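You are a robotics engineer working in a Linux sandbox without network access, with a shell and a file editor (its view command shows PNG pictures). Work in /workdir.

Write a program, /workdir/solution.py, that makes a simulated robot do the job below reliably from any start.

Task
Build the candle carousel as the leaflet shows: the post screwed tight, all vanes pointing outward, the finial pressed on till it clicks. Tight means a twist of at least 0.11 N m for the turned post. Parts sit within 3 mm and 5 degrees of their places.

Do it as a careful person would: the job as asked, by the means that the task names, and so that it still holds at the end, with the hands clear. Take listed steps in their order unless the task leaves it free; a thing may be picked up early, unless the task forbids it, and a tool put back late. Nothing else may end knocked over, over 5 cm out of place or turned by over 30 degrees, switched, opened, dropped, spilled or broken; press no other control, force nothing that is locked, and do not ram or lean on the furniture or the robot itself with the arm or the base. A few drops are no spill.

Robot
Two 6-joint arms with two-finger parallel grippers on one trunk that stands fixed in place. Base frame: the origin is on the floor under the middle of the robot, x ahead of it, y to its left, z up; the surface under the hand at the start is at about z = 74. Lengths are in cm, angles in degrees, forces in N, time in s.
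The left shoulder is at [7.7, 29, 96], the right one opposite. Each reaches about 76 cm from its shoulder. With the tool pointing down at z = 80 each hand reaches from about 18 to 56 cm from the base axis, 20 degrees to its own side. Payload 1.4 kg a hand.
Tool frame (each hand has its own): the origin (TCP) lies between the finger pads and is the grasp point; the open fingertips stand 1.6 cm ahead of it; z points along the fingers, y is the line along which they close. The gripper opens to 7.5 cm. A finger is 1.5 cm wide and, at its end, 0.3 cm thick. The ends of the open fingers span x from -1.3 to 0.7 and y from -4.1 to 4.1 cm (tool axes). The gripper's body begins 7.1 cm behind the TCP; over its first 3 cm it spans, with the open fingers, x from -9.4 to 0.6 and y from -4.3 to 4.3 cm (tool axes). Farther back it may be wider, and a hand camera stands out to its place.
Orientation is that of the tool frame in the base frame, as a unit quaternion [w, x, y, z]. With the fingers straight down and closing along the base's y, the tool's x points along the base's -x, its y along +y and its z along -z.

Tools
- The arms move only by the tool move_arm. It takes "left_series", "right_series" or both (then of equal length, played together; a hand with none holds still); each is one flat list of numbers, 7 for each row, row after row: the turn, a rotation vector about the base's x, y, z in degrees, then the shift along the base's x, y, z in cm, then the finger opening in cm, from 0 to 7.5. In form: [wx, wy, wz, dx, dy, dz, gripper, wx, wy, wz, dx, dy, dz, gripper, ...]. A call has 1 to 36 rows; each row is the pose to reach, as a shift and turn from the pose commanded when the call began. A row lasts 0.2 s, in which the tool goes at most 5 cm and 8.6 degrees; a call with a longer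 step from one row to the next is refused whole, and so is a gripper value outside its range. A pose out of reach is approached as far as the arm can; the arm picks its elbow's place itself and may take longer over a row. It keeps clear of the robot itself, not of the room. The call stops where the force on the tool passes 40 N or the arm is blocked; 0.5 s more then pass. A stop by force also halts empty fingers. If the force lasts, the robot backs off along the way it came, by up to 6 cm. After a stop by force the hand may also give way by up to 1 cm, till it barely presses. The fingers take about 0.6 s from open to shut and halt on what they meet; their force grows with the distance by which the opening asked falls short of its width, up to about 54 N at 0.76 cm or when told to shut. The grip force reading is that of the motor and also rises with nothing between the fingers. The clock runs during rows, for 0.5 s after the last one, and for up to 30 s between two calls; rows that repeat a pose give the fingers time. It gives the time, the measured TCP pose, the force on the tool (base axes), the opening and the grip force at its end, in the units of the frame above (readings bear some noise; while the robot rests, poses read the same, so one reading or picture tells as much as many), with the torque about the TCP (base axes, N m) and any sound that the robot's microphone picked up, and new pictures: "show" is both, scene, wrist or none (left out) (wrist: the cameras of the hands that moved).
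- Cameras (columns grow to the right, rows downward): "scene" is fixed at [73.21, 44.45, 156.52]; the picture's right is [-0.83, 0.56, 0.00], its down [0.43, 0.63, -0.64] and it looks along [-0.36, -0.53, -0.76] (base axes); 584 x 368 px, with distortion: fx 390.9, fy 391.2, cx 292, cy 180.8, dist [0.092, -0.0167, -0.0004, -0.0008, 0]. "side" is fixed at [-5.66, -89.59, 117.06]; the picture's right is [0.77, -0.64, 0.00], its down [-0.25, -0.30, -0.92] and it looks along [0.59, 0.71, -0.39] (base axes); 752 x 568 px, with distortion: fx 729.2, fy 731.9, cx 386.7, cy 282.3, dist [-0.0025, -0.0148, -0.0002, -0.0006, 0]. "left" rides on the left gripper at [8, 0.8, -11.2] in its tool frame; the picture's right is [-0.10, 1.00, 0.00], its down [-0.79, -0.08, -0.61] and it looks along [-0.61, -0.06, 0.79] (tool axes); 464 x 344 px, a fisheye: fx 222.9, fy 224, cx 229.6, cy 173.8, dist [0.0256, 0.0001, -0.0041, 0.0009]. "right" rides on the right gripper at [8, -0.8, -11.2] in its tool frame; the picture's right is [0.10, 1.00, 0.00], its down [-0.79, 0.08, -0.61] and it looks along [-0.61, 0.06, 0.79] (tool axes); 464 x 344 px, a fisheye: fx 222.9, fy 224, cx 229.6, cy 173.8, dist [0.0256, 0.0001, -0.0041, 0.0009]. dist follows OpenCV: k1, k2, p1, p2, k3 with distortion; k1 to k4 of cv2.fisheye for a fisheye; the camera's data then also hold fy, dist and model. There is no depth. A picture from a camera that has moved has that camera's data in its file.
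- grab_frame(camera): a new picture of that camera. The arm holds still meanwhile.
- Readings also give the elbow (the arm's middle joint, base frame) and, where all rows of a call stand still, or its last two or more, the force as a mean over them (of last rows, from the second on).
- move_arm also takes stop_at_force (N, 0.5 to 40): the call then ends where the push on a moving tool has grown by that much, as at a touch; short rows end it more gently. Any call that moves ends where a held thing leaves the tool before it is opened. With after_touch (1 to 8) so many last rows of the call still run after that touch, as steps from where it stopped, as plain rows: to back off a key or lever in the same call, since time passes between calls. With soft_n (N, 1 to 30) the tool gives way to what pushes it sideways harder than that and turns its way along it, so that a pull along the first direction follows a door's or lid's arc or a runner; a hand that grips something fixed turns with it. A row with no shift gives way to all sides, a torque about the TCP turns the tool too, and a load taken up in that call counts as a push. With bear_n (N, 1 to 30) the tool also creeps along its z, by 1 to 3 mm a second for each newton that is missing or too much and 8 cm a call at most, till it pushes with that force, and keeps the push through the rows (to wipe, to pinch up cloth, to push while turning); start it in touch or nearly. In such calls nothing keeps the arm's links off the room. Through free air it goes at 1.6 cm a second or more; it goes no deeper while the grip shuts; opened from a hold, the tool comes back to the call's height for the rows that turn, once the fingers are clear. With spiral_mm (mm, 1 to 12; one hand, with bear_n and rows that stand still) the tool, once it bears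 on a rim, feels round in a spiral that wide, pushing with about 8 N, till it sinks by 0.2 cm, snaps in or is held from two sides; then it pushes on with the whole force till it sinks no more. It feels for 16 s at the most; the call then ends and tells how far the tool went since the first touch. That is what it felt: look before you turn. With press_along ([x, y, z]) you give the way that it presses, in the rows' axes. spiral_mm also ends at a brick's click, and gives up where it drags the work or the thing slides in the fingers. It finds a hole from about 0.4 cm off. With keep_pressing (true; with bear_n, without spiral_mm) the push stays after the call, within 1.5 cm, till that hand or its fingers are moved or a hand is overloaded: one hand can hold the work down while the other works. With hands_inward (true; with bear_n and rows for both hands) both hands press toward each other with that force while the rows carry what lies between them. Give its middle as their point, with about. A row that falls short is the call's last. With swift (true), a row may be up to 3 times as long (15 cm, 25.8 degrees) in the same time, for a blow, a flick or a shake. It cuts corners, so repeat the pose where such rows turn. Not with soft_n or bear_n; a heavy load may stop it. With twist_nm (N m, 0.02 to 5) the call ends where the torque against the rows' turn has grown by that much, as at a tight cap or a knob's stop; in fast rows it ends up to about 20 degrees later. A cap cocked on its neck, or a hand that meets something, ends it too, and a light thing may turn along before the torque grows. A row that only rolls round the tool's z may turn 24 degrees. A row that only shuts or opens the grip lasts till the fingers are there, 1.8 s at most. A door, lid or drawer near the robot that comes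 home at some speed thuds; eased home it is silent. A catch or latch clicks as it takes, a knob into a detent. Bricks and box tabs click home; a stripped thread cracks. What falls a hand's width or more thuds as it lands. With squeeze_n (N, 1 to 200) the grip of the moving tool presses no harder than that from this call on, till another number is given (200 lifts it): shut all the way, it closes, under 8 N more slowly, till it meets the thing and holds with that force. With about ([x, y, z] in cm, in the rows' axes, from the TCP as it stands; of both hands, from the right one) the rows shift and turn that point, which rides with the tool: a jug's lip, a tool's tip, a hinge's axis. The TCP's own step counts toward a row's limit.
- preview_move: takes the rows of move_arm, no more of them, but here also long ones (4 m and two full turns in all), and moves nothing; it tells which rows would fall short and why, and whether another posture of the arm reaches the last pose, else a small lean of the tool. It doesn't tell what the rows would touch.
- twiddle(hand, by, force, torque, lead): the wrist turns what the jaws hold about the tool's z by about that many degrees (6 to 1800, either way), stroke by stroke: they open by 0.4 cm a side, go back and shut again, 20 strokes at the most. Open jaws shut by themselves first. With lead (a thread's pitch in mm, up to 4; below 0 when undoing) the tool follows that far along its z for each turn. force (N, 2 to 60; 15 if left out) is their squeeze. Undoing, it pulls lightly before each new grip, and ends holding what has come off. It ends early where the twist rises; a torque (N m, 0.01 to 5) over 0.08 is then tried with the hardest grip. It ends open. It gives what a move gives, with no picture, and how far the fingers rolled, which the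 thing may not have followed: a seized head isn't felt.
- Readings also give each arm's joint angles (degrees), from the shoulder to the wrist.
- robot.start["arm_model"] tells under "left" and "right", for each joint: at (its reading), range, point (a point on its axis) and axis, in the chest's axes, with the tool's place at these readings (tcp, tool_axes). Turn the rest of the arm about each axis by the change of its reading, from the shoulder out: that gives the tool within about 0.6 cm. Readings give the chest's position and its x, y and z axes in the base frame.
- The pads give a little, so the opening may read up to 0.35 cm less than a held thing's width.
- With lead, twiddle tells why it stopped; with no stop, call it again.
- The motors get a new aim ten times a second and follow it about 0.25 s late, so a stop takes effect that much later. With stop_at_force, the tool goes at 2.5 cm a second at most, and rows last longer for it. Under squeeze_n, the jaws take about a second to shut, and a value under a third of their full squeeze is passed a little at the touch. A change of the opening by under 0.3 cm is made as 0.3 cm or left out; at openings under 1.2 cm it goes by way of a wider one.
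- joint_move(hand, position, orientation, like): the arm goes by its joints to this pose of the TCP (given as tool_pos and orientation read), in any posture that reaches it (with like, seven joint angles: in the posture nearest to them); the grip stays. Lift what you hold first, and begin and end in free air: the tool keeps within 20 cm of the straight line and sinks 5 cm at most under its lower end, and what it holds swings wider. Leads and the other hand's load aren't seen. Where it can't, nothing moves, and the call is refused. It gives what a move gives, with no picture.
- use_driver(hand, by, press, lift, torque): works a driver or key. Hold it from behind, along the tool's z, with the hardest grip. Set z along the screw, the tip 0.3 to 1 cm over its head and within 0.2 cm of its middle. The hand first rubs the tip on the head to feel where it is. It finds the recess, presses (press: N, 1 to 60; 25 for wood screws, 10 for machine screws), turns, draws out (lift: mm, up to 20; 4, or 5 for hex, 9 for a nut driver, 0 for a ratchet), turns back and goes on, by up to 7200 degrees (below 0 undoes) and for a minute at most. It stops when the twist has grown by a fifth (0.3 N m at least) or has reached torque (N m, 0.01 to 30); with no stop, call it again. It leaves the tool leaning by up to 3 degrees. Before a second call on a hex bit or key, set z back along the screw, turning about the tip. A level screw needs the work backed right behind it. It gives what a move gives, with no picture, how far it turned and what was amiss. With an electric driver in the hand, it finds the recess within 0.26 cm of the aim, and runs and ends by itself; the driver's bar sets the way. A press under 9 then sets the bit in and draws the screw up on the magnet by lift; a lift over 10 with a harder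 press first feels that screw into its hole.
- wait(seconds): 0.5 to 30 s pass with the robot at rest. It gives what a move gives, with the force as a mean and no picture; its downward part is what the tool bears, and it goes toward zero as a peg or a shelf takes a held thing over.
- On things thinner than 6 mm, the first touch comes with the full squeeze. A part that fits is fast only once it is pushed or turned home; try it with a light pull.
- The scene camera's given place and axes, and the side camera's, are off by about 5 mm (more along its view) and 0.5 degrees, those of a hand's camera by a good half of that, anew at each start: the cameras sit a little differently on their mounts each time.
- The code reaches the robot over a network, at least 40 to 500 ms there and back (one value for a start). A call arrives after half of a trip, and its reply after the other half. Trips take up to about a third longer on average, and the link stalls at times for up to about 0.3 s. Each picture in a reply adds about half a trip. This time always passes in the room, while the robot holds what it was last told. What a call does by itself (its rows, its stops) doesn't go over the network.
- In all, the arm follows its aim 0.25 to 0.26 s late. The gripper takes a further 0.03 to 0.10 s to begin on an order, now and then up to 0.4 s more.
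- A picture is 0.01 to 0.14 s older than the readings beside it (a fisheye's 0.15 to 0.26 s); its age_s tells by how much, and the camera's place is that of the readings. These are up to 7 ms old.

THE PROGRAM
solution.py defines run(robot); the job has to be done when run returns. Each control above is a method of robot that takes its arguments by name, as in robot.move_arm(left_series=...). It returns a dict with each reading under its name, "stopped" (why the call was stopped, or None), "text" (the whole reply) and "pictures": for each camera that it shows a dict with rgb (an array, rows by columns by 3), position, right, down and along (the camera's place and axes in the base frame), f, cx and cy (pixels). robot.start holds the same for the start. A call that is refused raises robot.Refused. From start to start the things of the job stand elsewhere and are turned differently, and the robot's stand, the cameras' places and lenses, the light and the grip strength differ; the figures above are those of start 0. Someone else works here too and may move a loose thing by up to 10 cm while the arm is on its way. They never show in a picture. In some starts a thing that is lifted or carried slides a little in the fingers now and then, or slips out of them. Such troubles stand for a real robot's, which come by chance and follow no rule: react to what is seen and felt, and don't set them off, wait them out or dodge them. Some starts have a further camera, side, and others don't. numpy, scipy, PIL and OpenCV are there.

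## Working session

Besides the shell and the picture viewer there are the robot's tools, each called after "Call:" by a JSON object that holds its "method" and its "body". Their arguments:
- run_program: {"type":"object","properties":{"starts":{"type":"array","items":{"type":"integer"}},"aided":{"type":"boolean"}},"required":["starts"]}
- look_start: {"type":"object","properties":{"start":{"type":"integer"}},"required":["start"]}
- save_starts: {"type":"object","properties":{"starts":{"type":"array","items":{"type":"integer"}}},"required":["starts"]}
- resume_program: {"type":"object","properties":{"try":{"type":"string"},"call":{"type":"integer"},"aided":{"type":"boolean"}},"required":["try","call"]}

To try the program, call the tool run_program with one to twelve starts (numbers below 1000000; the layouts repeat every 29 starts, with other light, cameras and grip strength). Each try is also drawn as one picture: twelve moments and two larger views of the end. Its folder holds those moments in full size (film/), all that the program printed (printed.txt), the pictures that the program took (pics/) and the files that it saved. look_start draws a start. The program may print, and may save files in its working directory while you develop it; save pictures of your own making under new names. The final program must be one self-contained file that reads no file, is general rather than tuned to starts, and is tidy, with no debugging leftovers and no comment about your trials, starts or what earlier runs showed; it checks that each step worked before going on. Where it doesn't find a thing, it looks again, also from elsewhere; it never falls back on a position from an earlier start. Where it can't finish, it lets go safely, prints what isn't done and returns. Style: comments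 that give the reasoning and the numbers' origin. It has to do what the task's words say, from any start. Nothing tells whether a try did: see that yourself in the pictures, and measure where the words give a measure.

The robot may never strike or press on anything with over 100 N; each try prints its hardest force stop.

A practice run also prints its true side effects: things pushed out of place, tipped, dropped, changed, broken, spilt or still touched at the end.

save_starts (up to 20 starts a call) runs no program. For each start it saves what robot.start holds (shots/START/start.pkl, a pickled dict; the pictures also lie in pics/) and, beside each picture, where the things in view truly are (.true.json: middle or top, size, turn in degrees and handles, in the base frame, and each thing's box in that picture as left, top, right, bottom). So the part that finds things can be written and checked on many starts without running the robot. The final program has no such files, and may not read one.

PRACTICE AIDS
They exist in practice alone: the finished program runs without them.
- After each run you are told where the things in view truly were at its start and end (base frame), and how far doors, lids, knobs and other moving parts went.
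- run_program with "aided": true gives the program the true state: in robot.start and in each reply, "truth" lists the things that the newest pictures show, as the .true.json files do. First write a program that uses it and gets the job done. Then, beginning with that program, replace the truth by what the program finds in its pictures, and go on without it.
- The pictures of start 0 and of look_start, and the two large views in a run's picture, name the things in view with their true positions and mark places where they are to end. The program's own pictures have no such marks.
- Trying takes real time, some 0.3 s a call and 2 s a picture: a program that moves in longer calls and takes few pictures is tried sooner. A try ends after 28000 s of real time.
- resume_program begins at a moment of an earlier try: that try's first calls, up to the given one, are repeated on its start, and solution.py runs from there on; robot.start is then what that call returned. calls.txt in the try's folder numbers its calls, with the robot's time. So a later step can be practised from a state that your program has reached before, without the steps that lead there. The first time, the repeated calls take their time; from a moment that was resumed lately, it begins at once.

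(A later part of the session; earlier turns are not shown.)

```bash
cd /workdir && cat src/30_arm.py src/60_cell.py
```

```text
# ---------------------------------------------------------------------------------------------
# One arm: where it truly is, and how to bring it somewhere in spite of its soft, sticky joints.
# ---------------------------------------------------------------------------------------------

# What lies between the motors' readings and the camera, fitted anew at each start: the stand's
# tilt and place, the joints' zeros, their bend per N m, the camera's seat, and the gears' play.
STAND, ZERO, BEND, SEAT, PLAY = (slice(6 * k, 6 * k + 6) for k in range(5))
USUAL_ERRORS = np.r_[np.zeros(12), 0, 0.02, 0.05, 0.6, 0.5, 0, np.zeros(6), -0.15, -0.06, -0.04, -0.12, -0.15, -0.11]
ERROR_SPREAD = np.r_[1.0, 1.2, 0.4, 0.4, 0.4, 0.5, 0.8, 1.2, 1.2, 2, 2, 3, 1e-3, 0.05, 0.08, 0.3, 0.3, 1e-3,
                     0.3, 0.3, 0.3, 0.25, 0.25, 0.4, np.full(6, 0.05)]
# A moving joint trails its aim by about so many degrees, and by more for each N m that it bears.
FRICTION, LOAD_FRICTION = np.array([0.48, 0.5, 0.52, 1.05, 0.95, 0.75]), np.array([0, 0.115, 0.115, 0, 0, 0])
STIFFNESS = np.radians([80, 80, 80, 10, 10, 10])    # N m per degree
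SHYNESS = 2.2                                       # cm that the robot itself keeps between its links
ROW_CM, ROW_DEGREES, ROWS = 4.8, 8.2, 36            # just inside move_arm's limits


class Arm:
    def __init__(self, name, start):
        self.name, self.side = name, SIDES[name]
        self.errors = USUAL_ERRORS.copy()
        self.mount = inverse(read_pose(start, name)) @ picture_pose(start["pictures"][name])
        self.play = np.zeros(6)
        self.take(start)
        self.aim = self.read.copy()                     # the commanded pose, as joint angles
        self.lead = np.array([-FRICTION, FRICTION])     # aim less reading while moving down, up
        self.adrift = False                             # whether that is known only roughly
        self.strain = np.zeros(6)                       # the part of the aim that is there to push
        self.grip = min(self.gap, 7.5)                  # the commanded opening
        self.fix = np.eye(4)                            # what the last look nearby adds to the model
        self.trail = np.zeros((0, 6))                   # the way by which it came, to leave a tight place
        self.held, self.grasp = None, None              # the part in the hand, and in which grasp
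        self.grasp_spoilt = False                       # whether that part has to be taken anew

    def take(self, reply):
        """The pose is read more finely than the joints are, but near full stretch it tells them badly."""
        fine, coarse = joints_for(self.side, read_pose(reply, self.name)), np.delete(reply[self.name + "_joint angles"], 2)
        self.read = fine if np.abs(fine - coarse).max() < 0.4 else coarse
        self.gap = reply[self.name + "_finger_gap"]

    def bent(self, q, play, errors):
        return errors[..., ZERO] + errors[..., BEND] * weight_torques(self.side, q) + errors[..., PLAY] * play

    def stand(self, errors):
        return shift(6, 30 * self.side, 96) @ motion(errors[..., STAND]) @ shift(-6, -30 * self.side, -96)

    def camera_for(self, read, play, errors):
        tool = self.stand(errors) @ links(self.side, read + self.bent(read, play, errors))[-1]
        return tool @ self.mount @ motion(errors[..., SEAT])

    @property
    def camera(self):
        """The camera's pose in the tool frame."""
        return self.mount @ motion(self.errors[SEAT])

    @property
    def joints(self):
        """The true joint angles. All planning is done in these."""
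        return self.read + self.bent(self.read, self.play, self.errors)

    @property
    def pose(self):
        return self.frames(self.joints)[-1]

    def frames(self, joints):
        stand = self.fix @ self.stand(self.errors)
        return [stand @ F for F in links(self.side, joints)]

    def solve(self, T):
        return joints_for(self.side, inverse(self.fix @ self.stand(self.errors)) @ T)

    def spheres(self, joints, gap=None, load=None):
        """The arm at these joint angles, with a load (spheres in the tool frame), as spheres."""
        F = self.frames(joints)
        hand = [hand_spheres(self.gap if gap is None else gap)] + ([] if load is None else [load])
        return np.concatenate([carried(F[-1], balls) for balls in hand]
                              + [carried(F[k], LINK_SPHERES[k]) for k in LINK_SPHERES], -2)

    def solids(self, joints=None, gap=None, camera=True, margin=SHYNESS):
        F = self.frames(self.joints if joints is None else joints)
        return Solids.join([hand_solids(self.gap if gap is None else gap, camera).at(F[-1])]
                           + [solids.grown(margin).at(F[k]) for k, solids in LINK_SOLIDS.items()])

    def rows(self, aims):
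        """Tool poses for these aims, with as many more between them as the row limits ask."""
        aims = np.vstack([self.aim, aims])
        while True:
            T = links(self.side, aims)[-1]
            step = numbers(inverse(T[:-1]) @ T[1:])
            long = np.flatnonzero((norm(step[:, :3]) > ROW_DEGREES) | (norm(step[:, 3:]) > ROW_CM))
            if not len(long):
                return aims[1:]
            aims = np.insert(aims, long + 1, (aims[long] + aims[long + 1]) / 2, axis=0)

    def series(self, aims):
        T, now = links(self.side, aims)[-1], links(self.side, self.aim)[-1]
        rows = np.c_[numbers(T @ inverse(now))[:, :3], T[:, :3, 3] - now[:3, 3], np.full(len(T), self.grip)]
        return {self.name + "_series": rows.ravel().tolist()}

    def strain_for(self, joints, force):
        """How far the aim must lie beyond these joint angles for the tool to push with a force. It
        isn't along the push: the soft wrist would turn aside."""
        points, axes = joint_axes(self.side, joints)
        lever = links(self.side, joints)[-1][..., None, :3, 3] - points
        return np.cross(axes, lever / 100) @ force * (1 / STIFFNESS + self.errors[BEND])

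    def aims_for(self, path):
        """Aims that lead each joint by its friction, in whichever way it has to move.

        Also returns the way (-1, 0, 1) in which each joint moves last, and how far it runs so."""
        aims, way, run = [], np.zeros(6), np.zeros(6)
        at, idle = self.joints, self.aim - self.strain - self.read
        for joints, torques in zip(path, np.abs(weight_torques(self.side, path))):
            step = np.where(np.abs(joints - at) > 0.02, joints - at, 0)
            run = np.where(step * way < 0, 0, run) + np.abs(step)
            way, at = np.where(step != 0, np.sign(step), way), at + step
            lead = np.where(way > 0, self.lead[1], self.lead[0]) + way * LOAD_FRICTION * torques
            # A joint that stuck at its last try needs that lead and more to break away.
            lead = np.where((way * (idle - lead) > 0) & (way * (idle - lead) < 1) & (run < 1), idle, lead)
            bent = self.bent(at - self.errors[ZERO], np.where(way == 0, self.play, way), self.errors)
            aims.append(np.where(way == 0, self.aim - self.strain, at - bent + lead))
        return np.array(aims), way, run


def picture_pose(picture):
    return frame(np.array(picture["right"], float), picture["along"], np.array(picture["position"], float))


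# ---------------------------------------------------------------------------------------------
# The work cell: moving the arms among the things, and taking pictures of them.
# ---------------------------------------------------------------------------------------------

SWEEP = np.array([0.75, 0.7, 0.6, 0.42, 0.3, 0.2])  # cm that the hand sweeps for each joint's degree
REST = np.array([-8.0, -5, 95, 72, 90, 0])          # joints with the hand raised, out to its own side
BERTH = 1.3                                         # cm kept from everything on the way


class Cell:
    def __init__(self, robot):
        self.robot = robot
        self.arms = [Arm(name, robot.start) for name in SIDES]
        self.bench, self.parts = None, []
        self.clutter = Solids.around()      # what was seen but is none of the parts
        self.clicked = False
        self.random = np.random.default_rng(0)
        self.lens = View(robot.start["pictures"]["left"], *self.arms)

    def other(self, arm):
        return self.arms[arm is self.arms[0]]

    def the(self, kind):
        return next(t for t in self.parts if t.kind == kind)

    def things(self):
        return [self.bench] + self.parts

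    def obstacles(self, arm=None, but=()):
        """All that the arm could touch, the other arm included, less the things named."""
        solids = [TRUNK, self.clutter] + [t.solids() for t in self.parts if t not in but and not (arm and arm.held is t)]
        if self.bench is None:      # till the bench is found, keep high and near
            solids.append(Solids.around(box((15, 100), (-90, 90), (70, 85)), box((56, 100), (-90, 90), (70, 104)),
                                        box((0, 100), (50, 90), (70, 160))))
        else:
            solids += [self.bench.furniture()] + [self.bench.solids()] * (self.bench not in but)
        return Solids.join(solids + ([self.other(arm).solids()] if arm else []))

    @staticmethod
    def load(arm):
        return None if arm.held is None else carried(arm.held.in_hand, arm.held.shape.skin)

    @staticmethod
    def room(arm, joints, scene, gap=None, load=None):
        """How far the arm, at each of these joint angles, stays from the scene, the bench top and itself."""
        balls = arm.spheres(joints, gap, load)
        F = arm.frames(joints)
        hand = moved(F[-1], np.array([(8, 0, -11.2), (0, 0, 0), (-4.4, 0, -7)]))
        upper, fore = moved(inverse(F[1]), hand), moved(inverse(F[2]), hand)
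        to_upper = norm(upper - np.clip(upper, 0, [0, 0, UPPER_ARM])).min(-1) - 10
        to_fore = norm(fore - np.clip(fore, [0, 0, FOREARM[2]], FOREARM)).min(-1) - 7
        return np.min([scene.clearance(balls), (balls[..., 2] - balls[..., 3]).min(-1) - TABLE, to_upper, to_fore], 0)

    # ----- moving -----

    def note(self, reply):
        self.clicked |= any(sound in str(reply.get("heard")) for sound in ("snap", "click"))
        for arm in self.arms:
            arm.take(reply)
            if arm.held is not None:
                arm.held.pose = arm.pose @ arm.held.in_hand
        return reply

    def send(self, arm, aims, **options):
        """Play these aims. A stop, or a row that falls short, leaves the aim about where the arm is."""
        aims = arm.rows(aims)
        for at in range(0, len(aims), ROWS):
            reply = self.note(self.robot.move_arm(**arm.series(aims[at:at + ROWS]), **options))
            arm.aim = aims[at:at + ROWS][-1]
            if reply["stopped"] or "out of reach" in reply["text"]:
                trace("STOP", arm.aim, arm.read, said(reply))
                arm.aim, arm.strain, arm.adrift = arm.read.copy(), np.zeros(6), True
                raise Stopped(f"the {arm.name} arm was stopped: {reply['stopped'] or 'out of reach'}")
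        return reply

    def renew_aim(self, arm):
        """Rows count from the commanded pose; a joint move in free air makes that known again."""
        with suppress(Failed):
            self.rest(arm)
        aim = np.clip(arm.read, *PLAN_RANGE)
        T = links(arm.side, aim)[-1]
        x, y, z, w = Rotation.from_matrix(T[:3, :3]).as_quat()
        self.note(self.robot.joint_move(hand=arm.name, position=T[:3, 3].tolist(), orientation=[w, x, y, z],
                                        like=np.insert(aim, 2, 0).tolist()))
        arm.aim, arm.adrift = aim, False

    def follow(self, arm, path, learn=True, push=0.0, **options):
        """Go through these true joint angles, one for each row, pushing down with so many newtons."""
        if not np.isfinite(path).all():
            raise Failed(f"the {arm.name} arm can't reach that far")
        before = arm.joints
        aims, way, run = arm.aims_for(path)
        strain = arm.strain_for(path, -push * UP)
        ramp = np.minimum(np.arange(1, len(path) + 1) / min(len(path), 5), 1)[:, None]
        aims += ramp * strain + (1 - ramp) * arm.strain
        arm.strain = strain[-1]
        reply = self.send(arm, np.vstack([aims, aims[-1]]), **options)
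        # The gears' play is taken up in the way that a joint last truly moved.
        arm.play = np.where(run > 0.8, way, np.clip(arm.play + (arm.joints - before) / 0.12, -1, 1))
        miss = path[-1] - arm.joints
        if learn and not push:      # friction differs from start to start, so the leads are kept up to date
            miss = np.clip(miss, -0.6, 0.6) * (run > 0.8)
            arm.lead += miss * np.where(np.array([[-1], [1]]) == way, 0.4, 0.15)
        self.note(reply)
        return reply

    def glide(self, arm, T, step=0.5, **options):
        """Take the tool straight to the pose T."""
        way = numbers(inverse(arm.pose) @ T)
        path = arm.solve(between(arm.pose, T, max(2, int(np.ceil(max(norm(way[3:]), norm(way[:3]) / 5) / step)))))
        if spare_range(path).min() < -5:
            raise Failed(f"the {arm.name} arm can't reach that far")
        return self.follow(arm, path, **options)

    def trim(self, arm, T, point=np.zeros(3), within=(0.6, 0.6, 1.0, 0.06, 0.06, 0.1), tries=4):
        """Bring a point of the tool to where it is at the tool pose T, within the given turns and
        shifts (base axes). A joint that moves lands about 0.14 degrees off, so each try uses those
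        few joints that promise the least error."""
        for attempt in range(tries + 1):
            now = moved(arm.pose, point[None])[0]
            error = np.r_[numbers(T @ inverse(arm.pose))[:3], moved(T, point[None])[0] - now] / within
            if np.abs(error).max() < 1 or attempt == tries:
                return np.abs(error).max()
            points, axes = joint_axes(arm.side, arm.joints)
            J = np.c_[axes, np.radians(np.cross(axes, now - points))].T / np.array(within)[:, None]
            choices = []
            for used in np.stack(grid(*[(False, True)] * 6), -1)[1:]:
                step = np.zeros(6)
                step[used] = np.linalg.lstsq(J[:, used], error, rcond=None)[0]
                stuck = np.maximum(0.25 - np.abs(step), 0)      # a short step may not break away at all
                choices.append((norm(error - J @ step) ** 2 + (used * (0.14 ** 2 + stuck ** 2) * (J * J).sum(0)).sum(), step))
            step = min(choices, key=lambda choice: choice[0])[1]
            self.follow(arm, arm.joints + np.outer([0.1, 0.55, 1], step), learn=False)

    def route(self, arm, goal, scene, berth):
        """Joint angles, row by row, on a free way to the goal; None if there is none."""
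        start, load = arm.joints, self.load(arm)
        ends = np.array([start, goal])
        end_room = self.room(arm, ends, scene, load=load) - 0.1

        def leg(a, b):
            q = a + np.linspace(0, 1, int(np.abs(b - a) @ SWEEP / 1.5) + 2)[:, None] * (b - a)
            room = self.room(arm, q, scene, load=load)
            need = np.minimum((end_room + 0.12 * np.abs(q[:, None] - ends) @ SWEEP).min(1), berth)
            return (q, room) if (room >= need).all() else None

        def free(q):
            q = np.clip(q[spare_range(q) > -15], *PLAN_RANGE)
            return q[self.room(arm, q, scene, load=load) > berth] if len(q) else q

        def way_out(q):
            """Small steps from a tight place toward more room and height."""
            steps = [q]
            for _ in range(14):
                near = np.clip(self.random.normal(steps[-1], 0.45 / SWEEP, (70, 6)), *PLAN_RANGE)
                room = self.room(arm, near, scene, load=load)
                steps.append(near[np.argmax(room + 0.1 * arm.frames(near)[-1][:, 2, 3])])
                if room.max() > 2.5:
                    break
            return steps[1:]

        T = arm.frames(ends)[-1]
        vias = [arm.solve(shift(z=z) @ T @ shift(z=-back)) for z, back in ((4, 0), (9, 0), (15, 0), (0, 5), (6, 7))]
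        vias = np.vstack(vias + [ends - [0, lift, 0, 0, 0, 0] for lift in (10, 22, 35)] + [arm.trail])
        nodes, legs = ends, {}
        for stage in range(4):      # straight, then by the likely places, then by more and more drawn ones
            if stage == 1:
                nodes = np.vstack([nodes, free(np.vstack([vias, REST]))])
            elif stage:
                outs = way_out(start) + way_out(goal)
                drawn = self.random.normal(self.random.choice(np.vstack([vias, ends, ends]), 70 * stage - 80), 12 * berth)
                nodes = np.vstack([nodes, outs, free(drawn)])
            tight = 1 / (np.maximum(self.room(arm, nodes, scene, load=load), 0) + 0.3)  # long legs from there seldom work
            cost = cdist(nodes * SWEEP, nodes * SWEEP) * (0.3 + np.maximum.outer(tight, tight)) + 2
            for _ in range(40):
                for pair in (pair for pair, found in legs.items() if found is None):
                    cost[pair] = 0
                came_from, chain = dijkstra(cost, indices=0, return_predecessors=True)[1], [1]
                while chain[0] > 0:
                    chain.insert(0, came_from[chain[0]])
                if chain[0] < 0:
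                    break
                for pair in zip(chain, chain[1:]):
                    if pair not in legs:
                        legs[pair] = leg(*nodes[list(pair)])
                    if legs[pair] is None:
                        break
                else:
                    return self.paced(*(np.concatenate([legs[p][k] for p in zip(chain, chain[1:])]) for k in (0, 1)), load)
        return None

    @staticmethod
    def paced(q, room, load):
        """Rows along a way: the lagging joints cut corners, so they are short where room is scarce."""
        gone = np.r_[0, np.cumsum(np.abs(np.diff(q, axis=0)) @ SWEEP + 1e-9)]
        stride = np.minimum(0.8 + 2.0 * np.maximum(ndimage.minimum_filter1d(room, 7), 0), 7 if load is None else 5)
        stride = np.minimum(stride, np.minimum(2 + gone, 0.8 + 0.6 * (gone[-1] - gone)))
        rows = np.r_[0, np.cumsum(np.diff(gone) / stride[1:])]
        at = np.linspace(0, rows[-1], int(rows[-1]) + 2)[1:]
        return np.stack([np.interp(at, rows, angles) for angles in q.T], -1)

    def travel(self, arm, goal, but=()):
        """Go to these joint angles by a free way. Tells whether there was one."""
        scene = self.obstacles(arm, but)
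        for berth in (BERTH, BERTH / 3):
            path = self.route(arm, goal, scene, berth)
            if path is not None:
                break
        else:
            return False
        arm.trail = path[::-2][:8]
        self.follow(arm, path)
        if np.abs(arm.joints - goal) @ SWEEP > 6:
            raise Failed(f"the {arm.name} arm fell short of its goal")
        return True

    def rest(self, arm):
        if np.abs(arm.joints - REST) @ SWEEP > 5 and not self.travel(arm, REST):
            raise Failed(f"the {arm.name} arm has no free way back")

    # ----- looking -----

    def snap(self, arm):
        picture = self.robot.grab_frame(camera=arm.name)["pictures"][arm.name]
        return View(picture, arm, self.other(arm))

    def in_sight(self, cameras, points):
        """What each camera pose tells of each point, if that lies where the hand leaves the picture free."""
        P = moved(inverse(cameras), points)
        uv = self.lens.project(P)
        across, down = np.moveaxis((uv - self.lens.centre) / self.lens.focal, -1, 0)
        free = self.lens.framed(P, uv, 30) & ((down < -0.15) | (np.abs(across) > 0.62 + 0.7 * down))
        return tells_of(points - cameras[:, None, :3, 3]) * free[..., None, None]

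    def viewpoint(self, arm, points, known, distance, unhidden=None, shun=()):
        """Move the arm's camera to where it adds most to what is known of the points.

        known holds an information matrix for each point and is brought up to date. With unhidden,
        solids, a point counts only where these leave it in sight; such looks are hard to come by,
        so the picture's sides are tried too, and the best are refined. shun is kept clear of."""
        draw, scene = self.random.uniform, Solids.join([self.obstacles(arm), *shun])
        floor = known + 0.02 * np.eye(3)

        def sees(cameras):
            if unhidden is None:
                return np.ones((len(cameras), len(points)))
            return np.reshape([~unhidden.hide(points, eye) for eye in cameras[:, :3, 3]], (-1, len(points)))

        def drawn(count, across, down):
            eyes = (shift(*points[self.random.integers(len(points), size=700)].T) @ turn(Z, draw(0, 360, 700))
                    @ turn(Y, draw(5, 82, 700)) @ shift(z=draw(*distance, 700)) @ turn(X, 180))
            chance = sees(eyes).mean(1) ** 2 + 1e-9
            eyes = eyes[self.random.choice(len(eyes), count, p=chance / chance.sum())] @ turn(Z, draw(0, 360, count))
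            return arm.solve(eyes @ turn(Y, draw(*across, count)) @ turn(X, draw(*down, count)) @ inverse(arm.camera))

        def ranked(joints, most):
            joints = joints[spare_range(joints) > 0][:most]
            if len(joints):
                joints = joints[self.room(arm, joints, scene, load=self.load(arm)) > 2.2]
            cameras = arm.frames(joints)[-1] @ arm.camera
            tells = self.in_sight(cameras, points) * sees(cameras)[..., None, None]
            gain = (np.linalg.slogdet(floor + tells)[1] - np.linalg.slogdet(floor)[1]).sum(1)
            worth = (gain * (1 - 0.0012 * np.abs(joints - arm.joints) @ SWEEP)
                     * (norm(cameras[:, :3, 3] - points.mean(0)) > distance[0]))
            return [(worth[k], joints[k], tells[k]) for k in np.argsort(-worth)[:8] if worth[k] > 0]

        if unhidden is None:
            best = ranked(drawn(4000, (-22, 22), (-32, -12)), 400)
        else:
            best = []
            for _ in range(3):
                best = best or ranked(drawn(16000, (-56, 56), (-34, 16)), 1500)
            for spread_by in (7, 4) if best else ():
                near = np.repeat([joints for _, joints, _ in best], 200 // len(best), 0)
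                best = sorted(best + ranked(self.random.normal(near, spread_by), 200), key=lambda b: -b[0])[:8]
        for _, joints, tells in best:
            if self.travel(arm, joints):
                known += tells
                return True
        return False
```

```bash
cd /workdir && cat src/80_hands.py src/85_fit.py
```

```text
# ---------------------------------------------------------------------------------------------
# Handling: choosing grasps, picking parts up and putting them down.
# ---------------------------------------------------------------------------------------------

BACK_OFF, LIFT = 3.5, 3.0       # cm from which a hand comes to a part, and a part to its place
ABSENT = 0.33                   # a thing that is there shows 0.6 to 0.9 of its edges; chance gives 0.2
EMPTY = 0.07                    # the fingers' gap with nothing between; a vane's blade reads 0.13
HOP = 2.5                       # what speaks against putting a part down on the way (see rate)


def below(share, limit):
    return share is not None and share < limit


class Lost(Failed):
    """A part is not where it was thought to be."""

    def __init__(self, part):
        super().__init__(f"the {part.kind} is not where it was")
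        self.part = part


class Blocked(Failed):
    """No hand can get at a part."""

    def __init__(self, part):
        super().__init__(f"no way was found to take the {part.kind}")
        self.part = part


class Hands(Survey):
    site = None     # where the carousel is built

    # ----- planning -----

    def wheel(self):
        """The vanes in the hub. Plans for the next one leave them out, as they can be spun aside."""
        return [t for t in self.parts if t.kind == "vane" and t.host]

    def wheel_to_come(self, part):
        """The space that the vanes will fill by the time that this part is wanted."""
        clouds = [drum(11.8, 17.2, 19.8) + self.site] * (part.kind in ("vane", "finial"))
        return Solids.around(*clouds)

    def rate(self, arm, poses, grasps, which, scene, rise=LIFT, slew=0):
        """What speaks against holding a part at each of its poses (..., 4, 4) in each of the grasps:
        joints near their ends and little room. Infinite where the hand can't get there and away."""
        tools = slewed(poses[..., None, :, :] @ grasps.poses[which], slew)
        shape, tools = tools.shape[:-2], tools.reshape(-1, 4, 4)
        opening = np.broadcast_to(grasps.opening_for(which, slew), shape).ravel()
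        cost, k = np.zeros(len(tools)), np.arange(len(tools))
        for up, back, least, weight in ((0, 0, 0.08, 0.1), (0, BACK_OFF, 0.4, 0.2), (rise, 0, 0.2, 0.2),
                                        (rise / 2, 0, 0.08, 0.05), (0, BACK_OFF / 2, 0.08, 0.05)):
            joints = arm.solve(shift(z=up) @ tools[k] @ shift(z=-back))
            spare = spare_range(joints)
            k, joints, spare = k[spare > 0], joints[spare > 0], spare[spare > 0]
            room = self.room(arm, joints, scene, opening[k]) if len(k) else spare
            cost[k] += 0.9 / (spare + 2) + weight / np.maximum(room, least)
            k = k[room > least]
        # A hand that leans over to the other's side is in the way of that one's camera.
        out, across = np.full(len(tools), np.inf), -arm.side * (tools[:, 1, :3] @ [-4.4, 0, -12])
        out[k] = (cost + 0.04 * np.maximum(across + 3, 0))[k]
        return out.reshape(shape)

    def rests(self, part, scene):
        """Poses in which the part could be put down, each in all the turns that look the same."""
        ways = [] if part.kind == "vane" else [ROUND]
        if part.kind in LIES:
            flips = turn(Z, [0] if part.kind == "vane" else [0, 180])
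            ways += [yaw @ LIES[part.kind] @ flips for yaw in turn(Z, np.arange(0, 360, 20) + self.random.uniform(0, 20))]
        points = self.bench_points(1.5, 0.0)
        local = moved(inverse(self.bench.pose), points)
        free = np.minimum(scene.clearance(spheres(points + UP)[:, None], 8), local[:, 0] + 1.5)
        free = np.minimum(free, norm(points - self.site) - (12 if part.kind != "base" else -np.inf))
        nearest, out = KDTree(points[:, :2]), []
        for way in ways:
            middle = moved(way[0], part.shape.middle[None])[0] * (1, 1, 0)
            off, k = nearest.query(points[:, None, :2] + (moved(way[0], part.shape.marks[:16]) - middle)[:, :2])
            slack = (free[k] - off).min(1) - 1.2
            for arm in self.arms:       # with room round it, and about 39 cm out, where the hand is most nimble
                worth = np.minimum(slack, 3) - np.abs(norm(points[:, :2] - (6, 30 * arm.side)) - 39) / 4
                worth = np.where(slack > 0, worth + self.random.uniform(0, part.tries, len(points)), -np.inf)
                for _ in range(3 if len(ways) > 1 and len(way) < 3 else 5):
                    if worth.max() > -6:
                        spot = points[np.argmax(worth)]
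                        out.append(shift(*(spot - middle)) @ way)
                        worth[norm(points - spot) < 8] = -np.inf
        if not out:
            raise Failed(f"there is no free spot for the {part.kind}")
        return out

    def picks(self, part, slew=0, without=(), more=()):
        """What speaks against each arm's taking the part, in each of its turns, in each grasp."""
        grasps, scene = GRASPS[part.kind], Solids.join([self.obstacles(but=[part] * (not slew) + list(without)), *more])
        return grasps.cost + [self.rate(arm, part.pose @ grasps.turns, grasps, slice(None), scene, LIFT, slew)
                              for arm in self.arms]

    def choose(self, part, seats, rise, clear_site=False):
        """How to go on with a loose part: how to take it (see pick), and where to put it down first
        (None if it can go straight to a seat)."""
        grasps, scene = GRASPS[part.kind], self.obstacles(but=[part])
        every, fitting = np.arange(len(grasps.cost)), np.flatnonzero(grasps.fits)
        if part.kind not in ("vane", "base", "hub") and part.tilt > 3:     # so that the pads can close level
            part.pose, part.anchor = frame(-UP, part.pose[:3, 2], part.pose[:3, 3]), None
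        if part.anchor is None:     # far things are often seen a little too low
            part.pose = shift(z=max(-self.bench.height_of(part), 0)) @ part.pose
        picks = self.picks(part)
        finish = np.full((2, len(every)), np.inf)
        at_seat = self.obstacles(but=[part] + self.wheel()) if part.kind == "vane" else scene
        finish[:, fitting] = [self.rate(arm, seats, grasps, fitting, at_seat, rise).min(0) for arm in self.arms]
        onward, spot = finish + (np.inf if clear_site else 0), np.full(finish.shape, -1)
        if (picks.min(1) + onward).min() > (HOP + 3 if part.kind != "base" else 99):
            rests = self.rests(part, scene)
            first = np.cumsum([0] + [len(r) for r in rests[:-1]])
            crowded = Solids.join([scene] + [self.wheel_to_come(part)] * (clear_site or bool(self.wheel())))
            at = np.array([np.minimum.reduceat(self.rate(arm, np.concatenate(rests), grasps, every, crowded), first)
                           for arm in self.arms])
            later = finish if np.isfinite(finish).any() else np.where(grasps.fits, 0, np.inf)[None]
            for _ in range(3):      # the least still to come from each rest, over up to three more picks
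                rest_cost = (at + grasps.cost + later[:, None]).min((0, 2)) + HOP
                via = at + rest_cost[:, None]
                later = np.minimum(later, via.min(1))
            spot = np.where(via.min(1) < onward, via.argmin(1), -1)
            onward = np.minimum(onward, via.min(1))
        # A far part that lies crosswise is taken askew, which only does for moving it.
        for slews in ((0,), (15, -15), (30, -30), (45, -45))[:1 if part.tilt < 20 or part.kind == "base" else 4]:
            if slews[0]:
                onward, spot = via.min(1), via.argmin(1)
            total = np.array([self.picks(part, slew) if slew else picks for slew in slews]) + onward[:, None]
            total += self.random.uniform(0, 1.5 * part.tries, total.shape)      # after a failure, try another way
            if np.isfinite(total.min()):
                s, a, k, g = np.unravel_index(np.argmin(total), total.shape)
                return (self.arms[a], g, grasps.turns[k], slews[s]), None if spot[a, g] < 0 else rests[spot[a, g]]
        raise Blocked(part)

    # ----- looking closely -----

    def match(self, views, doubts, reaches, guesses=()):
        """Fit the things in doubts, and the cameras, to the views. Returns for each thing how well the
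        pictures bear it out, or None if they show too little of it."""
        marks = [t for t in self.things() if t not in doubts and (t.in_hand is None or any(v.arm.held is t for v in views))
                 and min(norm(t.middle - v.pose[:3, 3]) for v in views) < 30 + t.shape.size]

        def state():
            return [(v, "slip", v.slip) for v in views] + [(t, name, getattr(t, name)) for t in self.parts
                                                           for name in ("pose", "seat", "in_hand", "anchor")]

        def fitted(start, doubts, reaches):
            for entry in start:
                setattr(*entry)
            adjust(views, doubts, self.things(), reaches, marks)
            scene = Solids.join(t.solids() for t in self.things())
            shares = {t: support(views, t, scene) for t in doubts}
            worth = sum(share * min(count, 60) for share, count in shares.values())
            return worth, {t: share if count > 12 else None for t, (share, count) in shares.items()}, state()

        before = state()
        worth, shares, after = fitted(before, doubts, reaches)
        worst = min(doubts, key=lambda t: 1 if shares[t] is None else shares[t])
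        if below(shares[worst], 0.55):      # it may have spun, slid or been nudged beyond the fit's reach
            fitted(before, doubts, ())
            loose = {**doubts, worst: worst.doubt}
            best = max((fitted(before + change, loose, (9, 6, 3, 2)) for change in worst.other_guesses() + list(guesses)),
                       key=lambda result: result[0], default=(0,))
            trace("guessed", worst.kind, round(shares[worst], 2), round(worth), round(best[0]))
            if best[0] > worth + 5:
                worth, shares, after = best
        fitted(after, doubts, ())
        return shares

    def look(self, arms, doubts, reaches=(7, 5, 3, 2), guesses=()):
        """Take a picture with each of these hands, match it, and correct the hand's place by it."""
        self.views = [self.snap(arm) for arm in arms]
        shares = self.match(self.views, doubts, reaches, guesses)
        for view in self.views:
            view.arm.fix = motion(numbers(view.pose @ inverse(view.model) @ view.fix))     # kept a true rotation
        return shares

    def expect(self, arms, doubts, reaches=(7, 5, 3, 2), guesses=()):
        """Look, and raise Lost for a thing that plainly isn't there."""
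        before = {t: (t.pose, t.seat) for t in doubts}
        shares = self.look(arms, doubts, reaches, guesses)
        trace("look", " ".join(f"{t.kind} {shares[t] and round(shares[t], 2)} {np.round(t.pose[:3, 3] - before[t][0][:3, 3], 2)}" for t in doubts))
        for t, share in shares.items():
            if below(share, ABSENT):
                shot(self, t, 6)
                t.pose, t.seat = before[t]
                carry_along(self.parts)
                raise Lost(t)
        return shares

    # ----- picking and placing -----

    def set_grip(self, arm, opening, **options):
        arm.grip = float(np.clip(opening, 0, 7.5))
        return self.send(arm, np.array([arm.aim] * 3), **options)

    def shut(self, arm, squeeze):
        """Under a set squeeze the jaws take a second, which is two such calls."""
        for _ in range(2):
            with suppress(Stopped):     # the pads may slip off an edge as they close; the opening will tell
                self.set_grip(arm, 0, squeeze_n=squeeze)

    def reach(self, arm, T, opening=None, but=()):
        """Bring the tool to a pose by a free way, with the other arm out of it."""
        arm.fix = np.eye(4)
        if opening is not None:
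            arm.grip = arm.gap = opening
        goal = arm.solve(T)
        if spare_range(goal) < -3:
            raise Failed(f"the {arm.name} arm can't reach that far")
        other = self.other(arm)
        if other.held is None and other.solids().clearance(arm.spheres(goal), 9) < 8:
            self.rest(other)
        if not self.travel(arm, goal, but):
            self.rest(other)
            if not self.travel(arm, goal, but):
                raise Failed(f"the {arm.name} arm has no free way")

    def close_on(self, arm, tool, squeeze):
        self.glide(arm, tool, 0.3)
        miss = self.trim(arm, tool, FINGERTIP * UP, (2, 2, 2, 0.13, 0.13, 0.11), 3)
        self.shut(arm, squeeze)
        trace("closed", round(miss, 1), arm.gap, numbers(inverse(tool) @ arm.pose))

    def pick(self, part, arm, grasp, twist, slew):
        grasps = GRASPS[part.kind]
        hold, opening = twist @ grasps.poses[grasp], grasps.opening_for(grasp, slew)
        trace("pick", part.kind, arm.name, grasp, slew, np.round(part.middle, 1), round(angle((part.pose @ hold)[:3, 2], -UP)))
        self.reach(arm, slewed(part.pose @ hold, slew) @ shift(z=-BACK_OFF), opening)
        self.expect([arm], {part: part.doubt / 2})
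        self.glide(arm, slewed(part.pose @ hold, slew) @ shift(z=-1.2))
        self.expect([arm], {part: part.doubt / 4}, (4, 3, 2))
        self.close_on(arm, slewed(part.pose @ hold, slew), grasps.squeeze)
        if not -0.4 < arm.gap - grasps.width[grasp] < 0.25 or arm.gap < EMPTY:
            self.let_go(arm, opening)
            raise Lost(part)
        # The pads square the part up and centre it; in their plane it stays where it lay.
        slid = numbers(inverse(arm.pose) @ slewed(part.pose @ hold, slew)) * (0, 1, 0, 1, 0, 1)
        arm.held, arm.grasp, arm.grasp_spoilt = part, grasp, False
        part.in_hand = part.anchor = motion(slid) @ inverse(hold)
        askew = [inverse(slewed(arm.pose, left)) @ arm.pose @ part.in_hand for left in np.linspace(0, slew, 1 + abs(slew) // 8)[1:]]
        self.glide(arm, shift(z=LIFT) @ arm.pose)
        self.expect([arm], {part: CARRIED}, guesses=[[(part, "in_hand", T), (part, "anchor", T)] for T in askew])

    def let_go(self, arm, opening, away=BACK_OFF):
        """Open and draw back along the fingers."""
        if arm.held is not None:
            arm.held.in_hand = arm.held.anchor = None
            arm.held = None
        self.set_grip(arm, opening)
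        for back in np.arange(away, 0.9, -1):
            if spare_range(arm.solve(arm.pose @ shift(z=-back))) > -4:
                return self.glide(arm, arm.pose @ shift(z=-back))

    def best_of(self, arm, poses, rise):
        """That one of the held part's possible poses which suits the arm best, as it now holds it."""
        part, grasps = arm.held, GRASPS[arm.held.kind]
        as_held = Grasps([(inverse(part.in_hand), grasps.width[arm.grasp], grasps.slack[arm.grasp], 0, True)], 0)
        scene = self.obstacles(but=[part])
        cost = self.rate(arm, poses, as_held, [0], scene, rise)[:, 0]
        if not np.isfinite(cost.min()):     # it sits a little otherwise than planned
            joints = arm.solve(poses @ as_held.poses[0])
            cost = np.where(spare_range(joints) > -3, 0, np.inf)
            cost[cost == 0] = -self.room(arm, joints[cost == 0], scene, as_held.opening[0])
            if cost.min() > 0.15:
                raise Failed(f"the {part.kind} can't be brought to its place as it is held")
        return int(np.argmin(cost))

    def put_down(self, arm, poses):
        part = arm.held
        pose = poses[self.best_of(arm, poses, LIFT)]
        trace("put", part.kind, np.round(pose[:3, 3], 1), round(angle(pose[:3, 2], UP)))
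        self.reach(arm, shift(z=LIFT) @ pose @ inverse(part.in_hand))
        self.expect([arm], {part: CARRIED})
        self.glide(arm, shift(z=0.7) @ pose @ inverse(part.in_hand))
        self.glide(arm, shift(z=-0.25) @ pose @ inverse(part.in_hand), 0.25, learn=False)
        trace("down", numbers(inverse(pose) @ part.pose))
        self.glide(arm, arm.pose, learn=False)      # or the hand would plunge as it opens
        yaw = numbers(part.pose @ inverse(pose))[2]
        part.pose = shift(*(part.pose - pose)[:2, 3]) @ shift(*pose[:3, 3]) @ turn(Z, yaw) @ shift(*-pose[:3, 3]) @ pose
        self.let_go(arm, GRASPS[part.kind].opening[arm.grasp])
        self.expect([arm], {part: STANDING * (1 if part.tilt < 1 else (30, 30, 1, 1, 1, 5))}, (12, 7, 4, 2))

    def move_aside(self, part, seats):
        """Put a part down at a free spot, from which it is easy to take it to one of the seats."""
        self.current = part
        take, rest = self.choose(part, seats, LIFT, clear_site=True)
        self.pick(part, *take)
        self.put_down(take[0], rest)

    def set_down(self, arm):
        """Get rid of the held part: as it would lie or stand, or else as it is held, to topple as it will."""
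        part = arm.held
        poses = np.concatenate(self.rests(part, self.obstacles(but=[part])))
        try:
            self.best_of(arm, poses, LIFT)
        except Failed:
            held = shift(*-part.middle) @ part.pose
            held = shift(z=TABLE - moved(held, part.shape.points)[:, 2].min()) @ held
            spots = np.unique(np.round(moved(poses, part.shape.middle[None])[:, 0, :2]), axis=0)
            poses = (shift(*spots.T)[:, None] @ ROUND @ held).reshape(-1, 4, 4)
        self.put_down(arm, poses)

    def fetch(self, part, seats, rise, make_ready=None):
        """Get the part into a hand in a grasp that can take it to one of the seats. Returns the arm.
        make_ready(arm, grasp) is called while both hands are still free."""
        for arm in self.arms:
            if arm.held is part:
                return arm
            if arm.held is not None:
                self.set_down(arm)
        for _ in range(5):
            take, rest = self.choose(part, seats, rise)
            if rest is None and make_ready:
                make_ready(*take[:2])
            self.pick(part, *take)
            if rest is None:
                return take[0]
            self.put_down(take[0], rest)
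        raise Failed(f"the {part.kind} could not be turned the right way")


# ---------------------------------------------------------------------------------------------
# Fitting: one hand brings a part over its seat while both cameras watch the gap.
# ---------------------------------------------------------------------------------------------

# How far over its seat each part first meets its hole or pin.
ENTRY = {"post": STUD_TOP - BASE_TOP, "socket": DISH, "taper": CUP_TOP - CUP_FLOOR, "hub": POST_TIP - POST_SHOULDER,
         "vane": PEG, "finial": HUB_PIN - HUB_BOSS}
THREAD = 0.38   # how far over the base the post stands when its thread begins
HOVER = 1.3     # cm over that at which it arrives, more than the arm can be off


def tip_of(part):
    """The point of a part that meets its seat first."""
    return -PEG * UP * (part.kind == "vane")


class Fitter(Hands):
    def watch(self, arm, point, tools):
        """Put the other hand's camera where it best sees round a point and the held part, clear of this
        arm at these tool poses. A hand's own camera can't tell how far along its view the part sits."""
        other, part = self.other(arm), arm.held
        points = np.vstack([point + circle(0.9, 0.1, 8), point + circle(0.9, 0.6, 8, 0.5),
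                            moved(part.pose, spread(part.shape.halo, 10))])
        swept = [arm.solids(joints, 4.5) for joints in arm.solve(tools) if np.isfinite(joints).all()]
        scene = Solids.join([t.solids() for t in self.things()] + [arm.solids(margin=0)])
        # The part can slide and swing between the pads, which shows best in a look along their closing line.
        known = 0.2 * tells_of(points - (arm.pose @ arm.camera)[:3, 3]) + 4 * np.outer(arm.pose[:3, 1], arm.pose[:3, 1])
        other.fix = np.eye(4)
        if not self.viewpoint(other, points, known, (12, 30), scene, swept):
            raise Failed(f"the {other.name} camera found no place to watch from")
        trace("watch", (other.pose @ other.camera)[:3, 3] - point)

    def doubts_down(self, thing):
        """The doubts about a thing, all that it is fitted to, and a hub's vanes. The base seldom stirs."""
        return {t: t.doubt / (4 if t.kind == "base" else 1) for t in thing.line() + self.wheel() * (thing.kind == "hub")}

    def measure(self, part, host, seat, doubt=GAUGED):
        """Look with both cameras; returns where the part's tip is from its place in the seat."""
        self.expect(self.arms, {part: doubt, **self.doubts_down(host)}, (6, 4, 3, 2, 2))
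        off = moved(inverse(host.pose @ seat) @ part.pose, tip_of(part)[None])[0] - tip_of(part)
        trace("off", off, numbers(inverse(host.pose @ seat) @ part.pose)[:3], "grip", numbers(part.in_hand @ inverse(part.anchor)))
        shot(self, part, 3 if part.kind != "hub" else 5, moved(part.pose, tip_of(part)[None])[0])
        return off

    def enter(self, arm, host, seat):
        """Start the held part in its seat. The hand lands about as far off as the holes are wider
        than the pegs, so it dips gently, looks whether the part went in, and else tries again."""
        part, entry = arm.held, ENTRY[arm.held.kind]

        def tool(height):
            return host.pose @ seat @ shift(z=height) @ inverse(part.in_hand)

        self.reach(arm, tool(entry + HOVER))
        self.watch(arm, moved(host.pose @ seat, tip_of(part)[None] + entry * UP)[0],
                   np.array([tool(0), tool(0) @ shift(z=-BACK_OFF)]))
        for _ in range(7):
            # Up here the part's outline stands clear of the seat's, so this is where the grip is gauged.
            self.measure(part, host, seat, part.doubt)
            part.anchor = part.in_hand
            self.glide(arm, tool(entry + 0.35), 0.3)
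            for attempt in range(4):
                trace("trim", self.trim(arm, tool(entry + 0.35), moved(part.in_hand, tip_of(part)[None])[0],
                                        (1, 1, 1.5, 0.04, 0.04, 0.15), 3))
                off = self.measure(part, host, seat) - (entry + 0.35) * UP
                if norm(off[:2]) < 0.06 + 0.025 * attempt and abs(off[2]) < 0.25:
                    break
            self.glide(arm, tool(entry - 0.5), 0.15, learn=False)
            off = self.measure(part, host, seat)
            if off[2] < entry - 0.2 and norm(off[:2]) < 0.3:
                return
            self.glide(arm, tool(entry + HOVER), 0.3)
        raise Failed(f"the {part.kind} did not find its hole")

    def sink(self, arm, host, seat, push):
        """Lower the entered part into its seat and push on it."""
        part = arm.held
        if not arm.strain.any():
            self.glide(arm, host.pose @ seat @ inverse(part.in_hand), 0.15, learn=False)
        deepest = min((inverse(host.pose @ seat) @ part.pose)[2, 3], 0)
        with suppress(Stopped):     # the aim for a hard push may be out of reach; the look afterwards tells
            reply = self.glide(arm, host.pose @ seat @ shift(z=deepest) @ inverse(part.in_hand), 0.05, learn=False, push=push)
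            trace("sink", push, numbers(inverse(host.pose @ seat) @ part.pose), reply[arm.name + "_ft_force"], said(reply))

    def leave(self, arm, host, seat):
        """Let go of the part in its seat, and see that it stays there."""
        part = arm.held
        self.glide(arm, arm.pose, learn=False)      # or the hand would plunge as it opens
        self.let_go(arm, GRASPS[part.kind].opening[arm.grasp])
        if part.kind == "hub":
            seat = frame((inverse(host.pose) @ part.pose)[:3, 0], UP, seat[:3, 3])
        part.host = host
        part.seat = part.anchor = seat = seat @ DROOP if part.kind == "vane" else seat
        carry_along(self.parts)
        self.expect(self.arms, {**self.doubts_down(host), part: part.doubt * (1, 1, 1, 1, 1, 4)}, (14, 9, 6, 4, 2))
        off = inverse(seat) @ part.seat
        trace("left", numbers(off)); shot(self, part, 3 if part.kind not in ("hub", "vane") else 5)
        if part.kind == "hub":
            part.anchor = None
        if norm(off[:3, 3]) > 0.3:
            part.host = part.seat = part.anchor = None
            raise Failed(f"the {part.kind} doesn't sit in its place")
```

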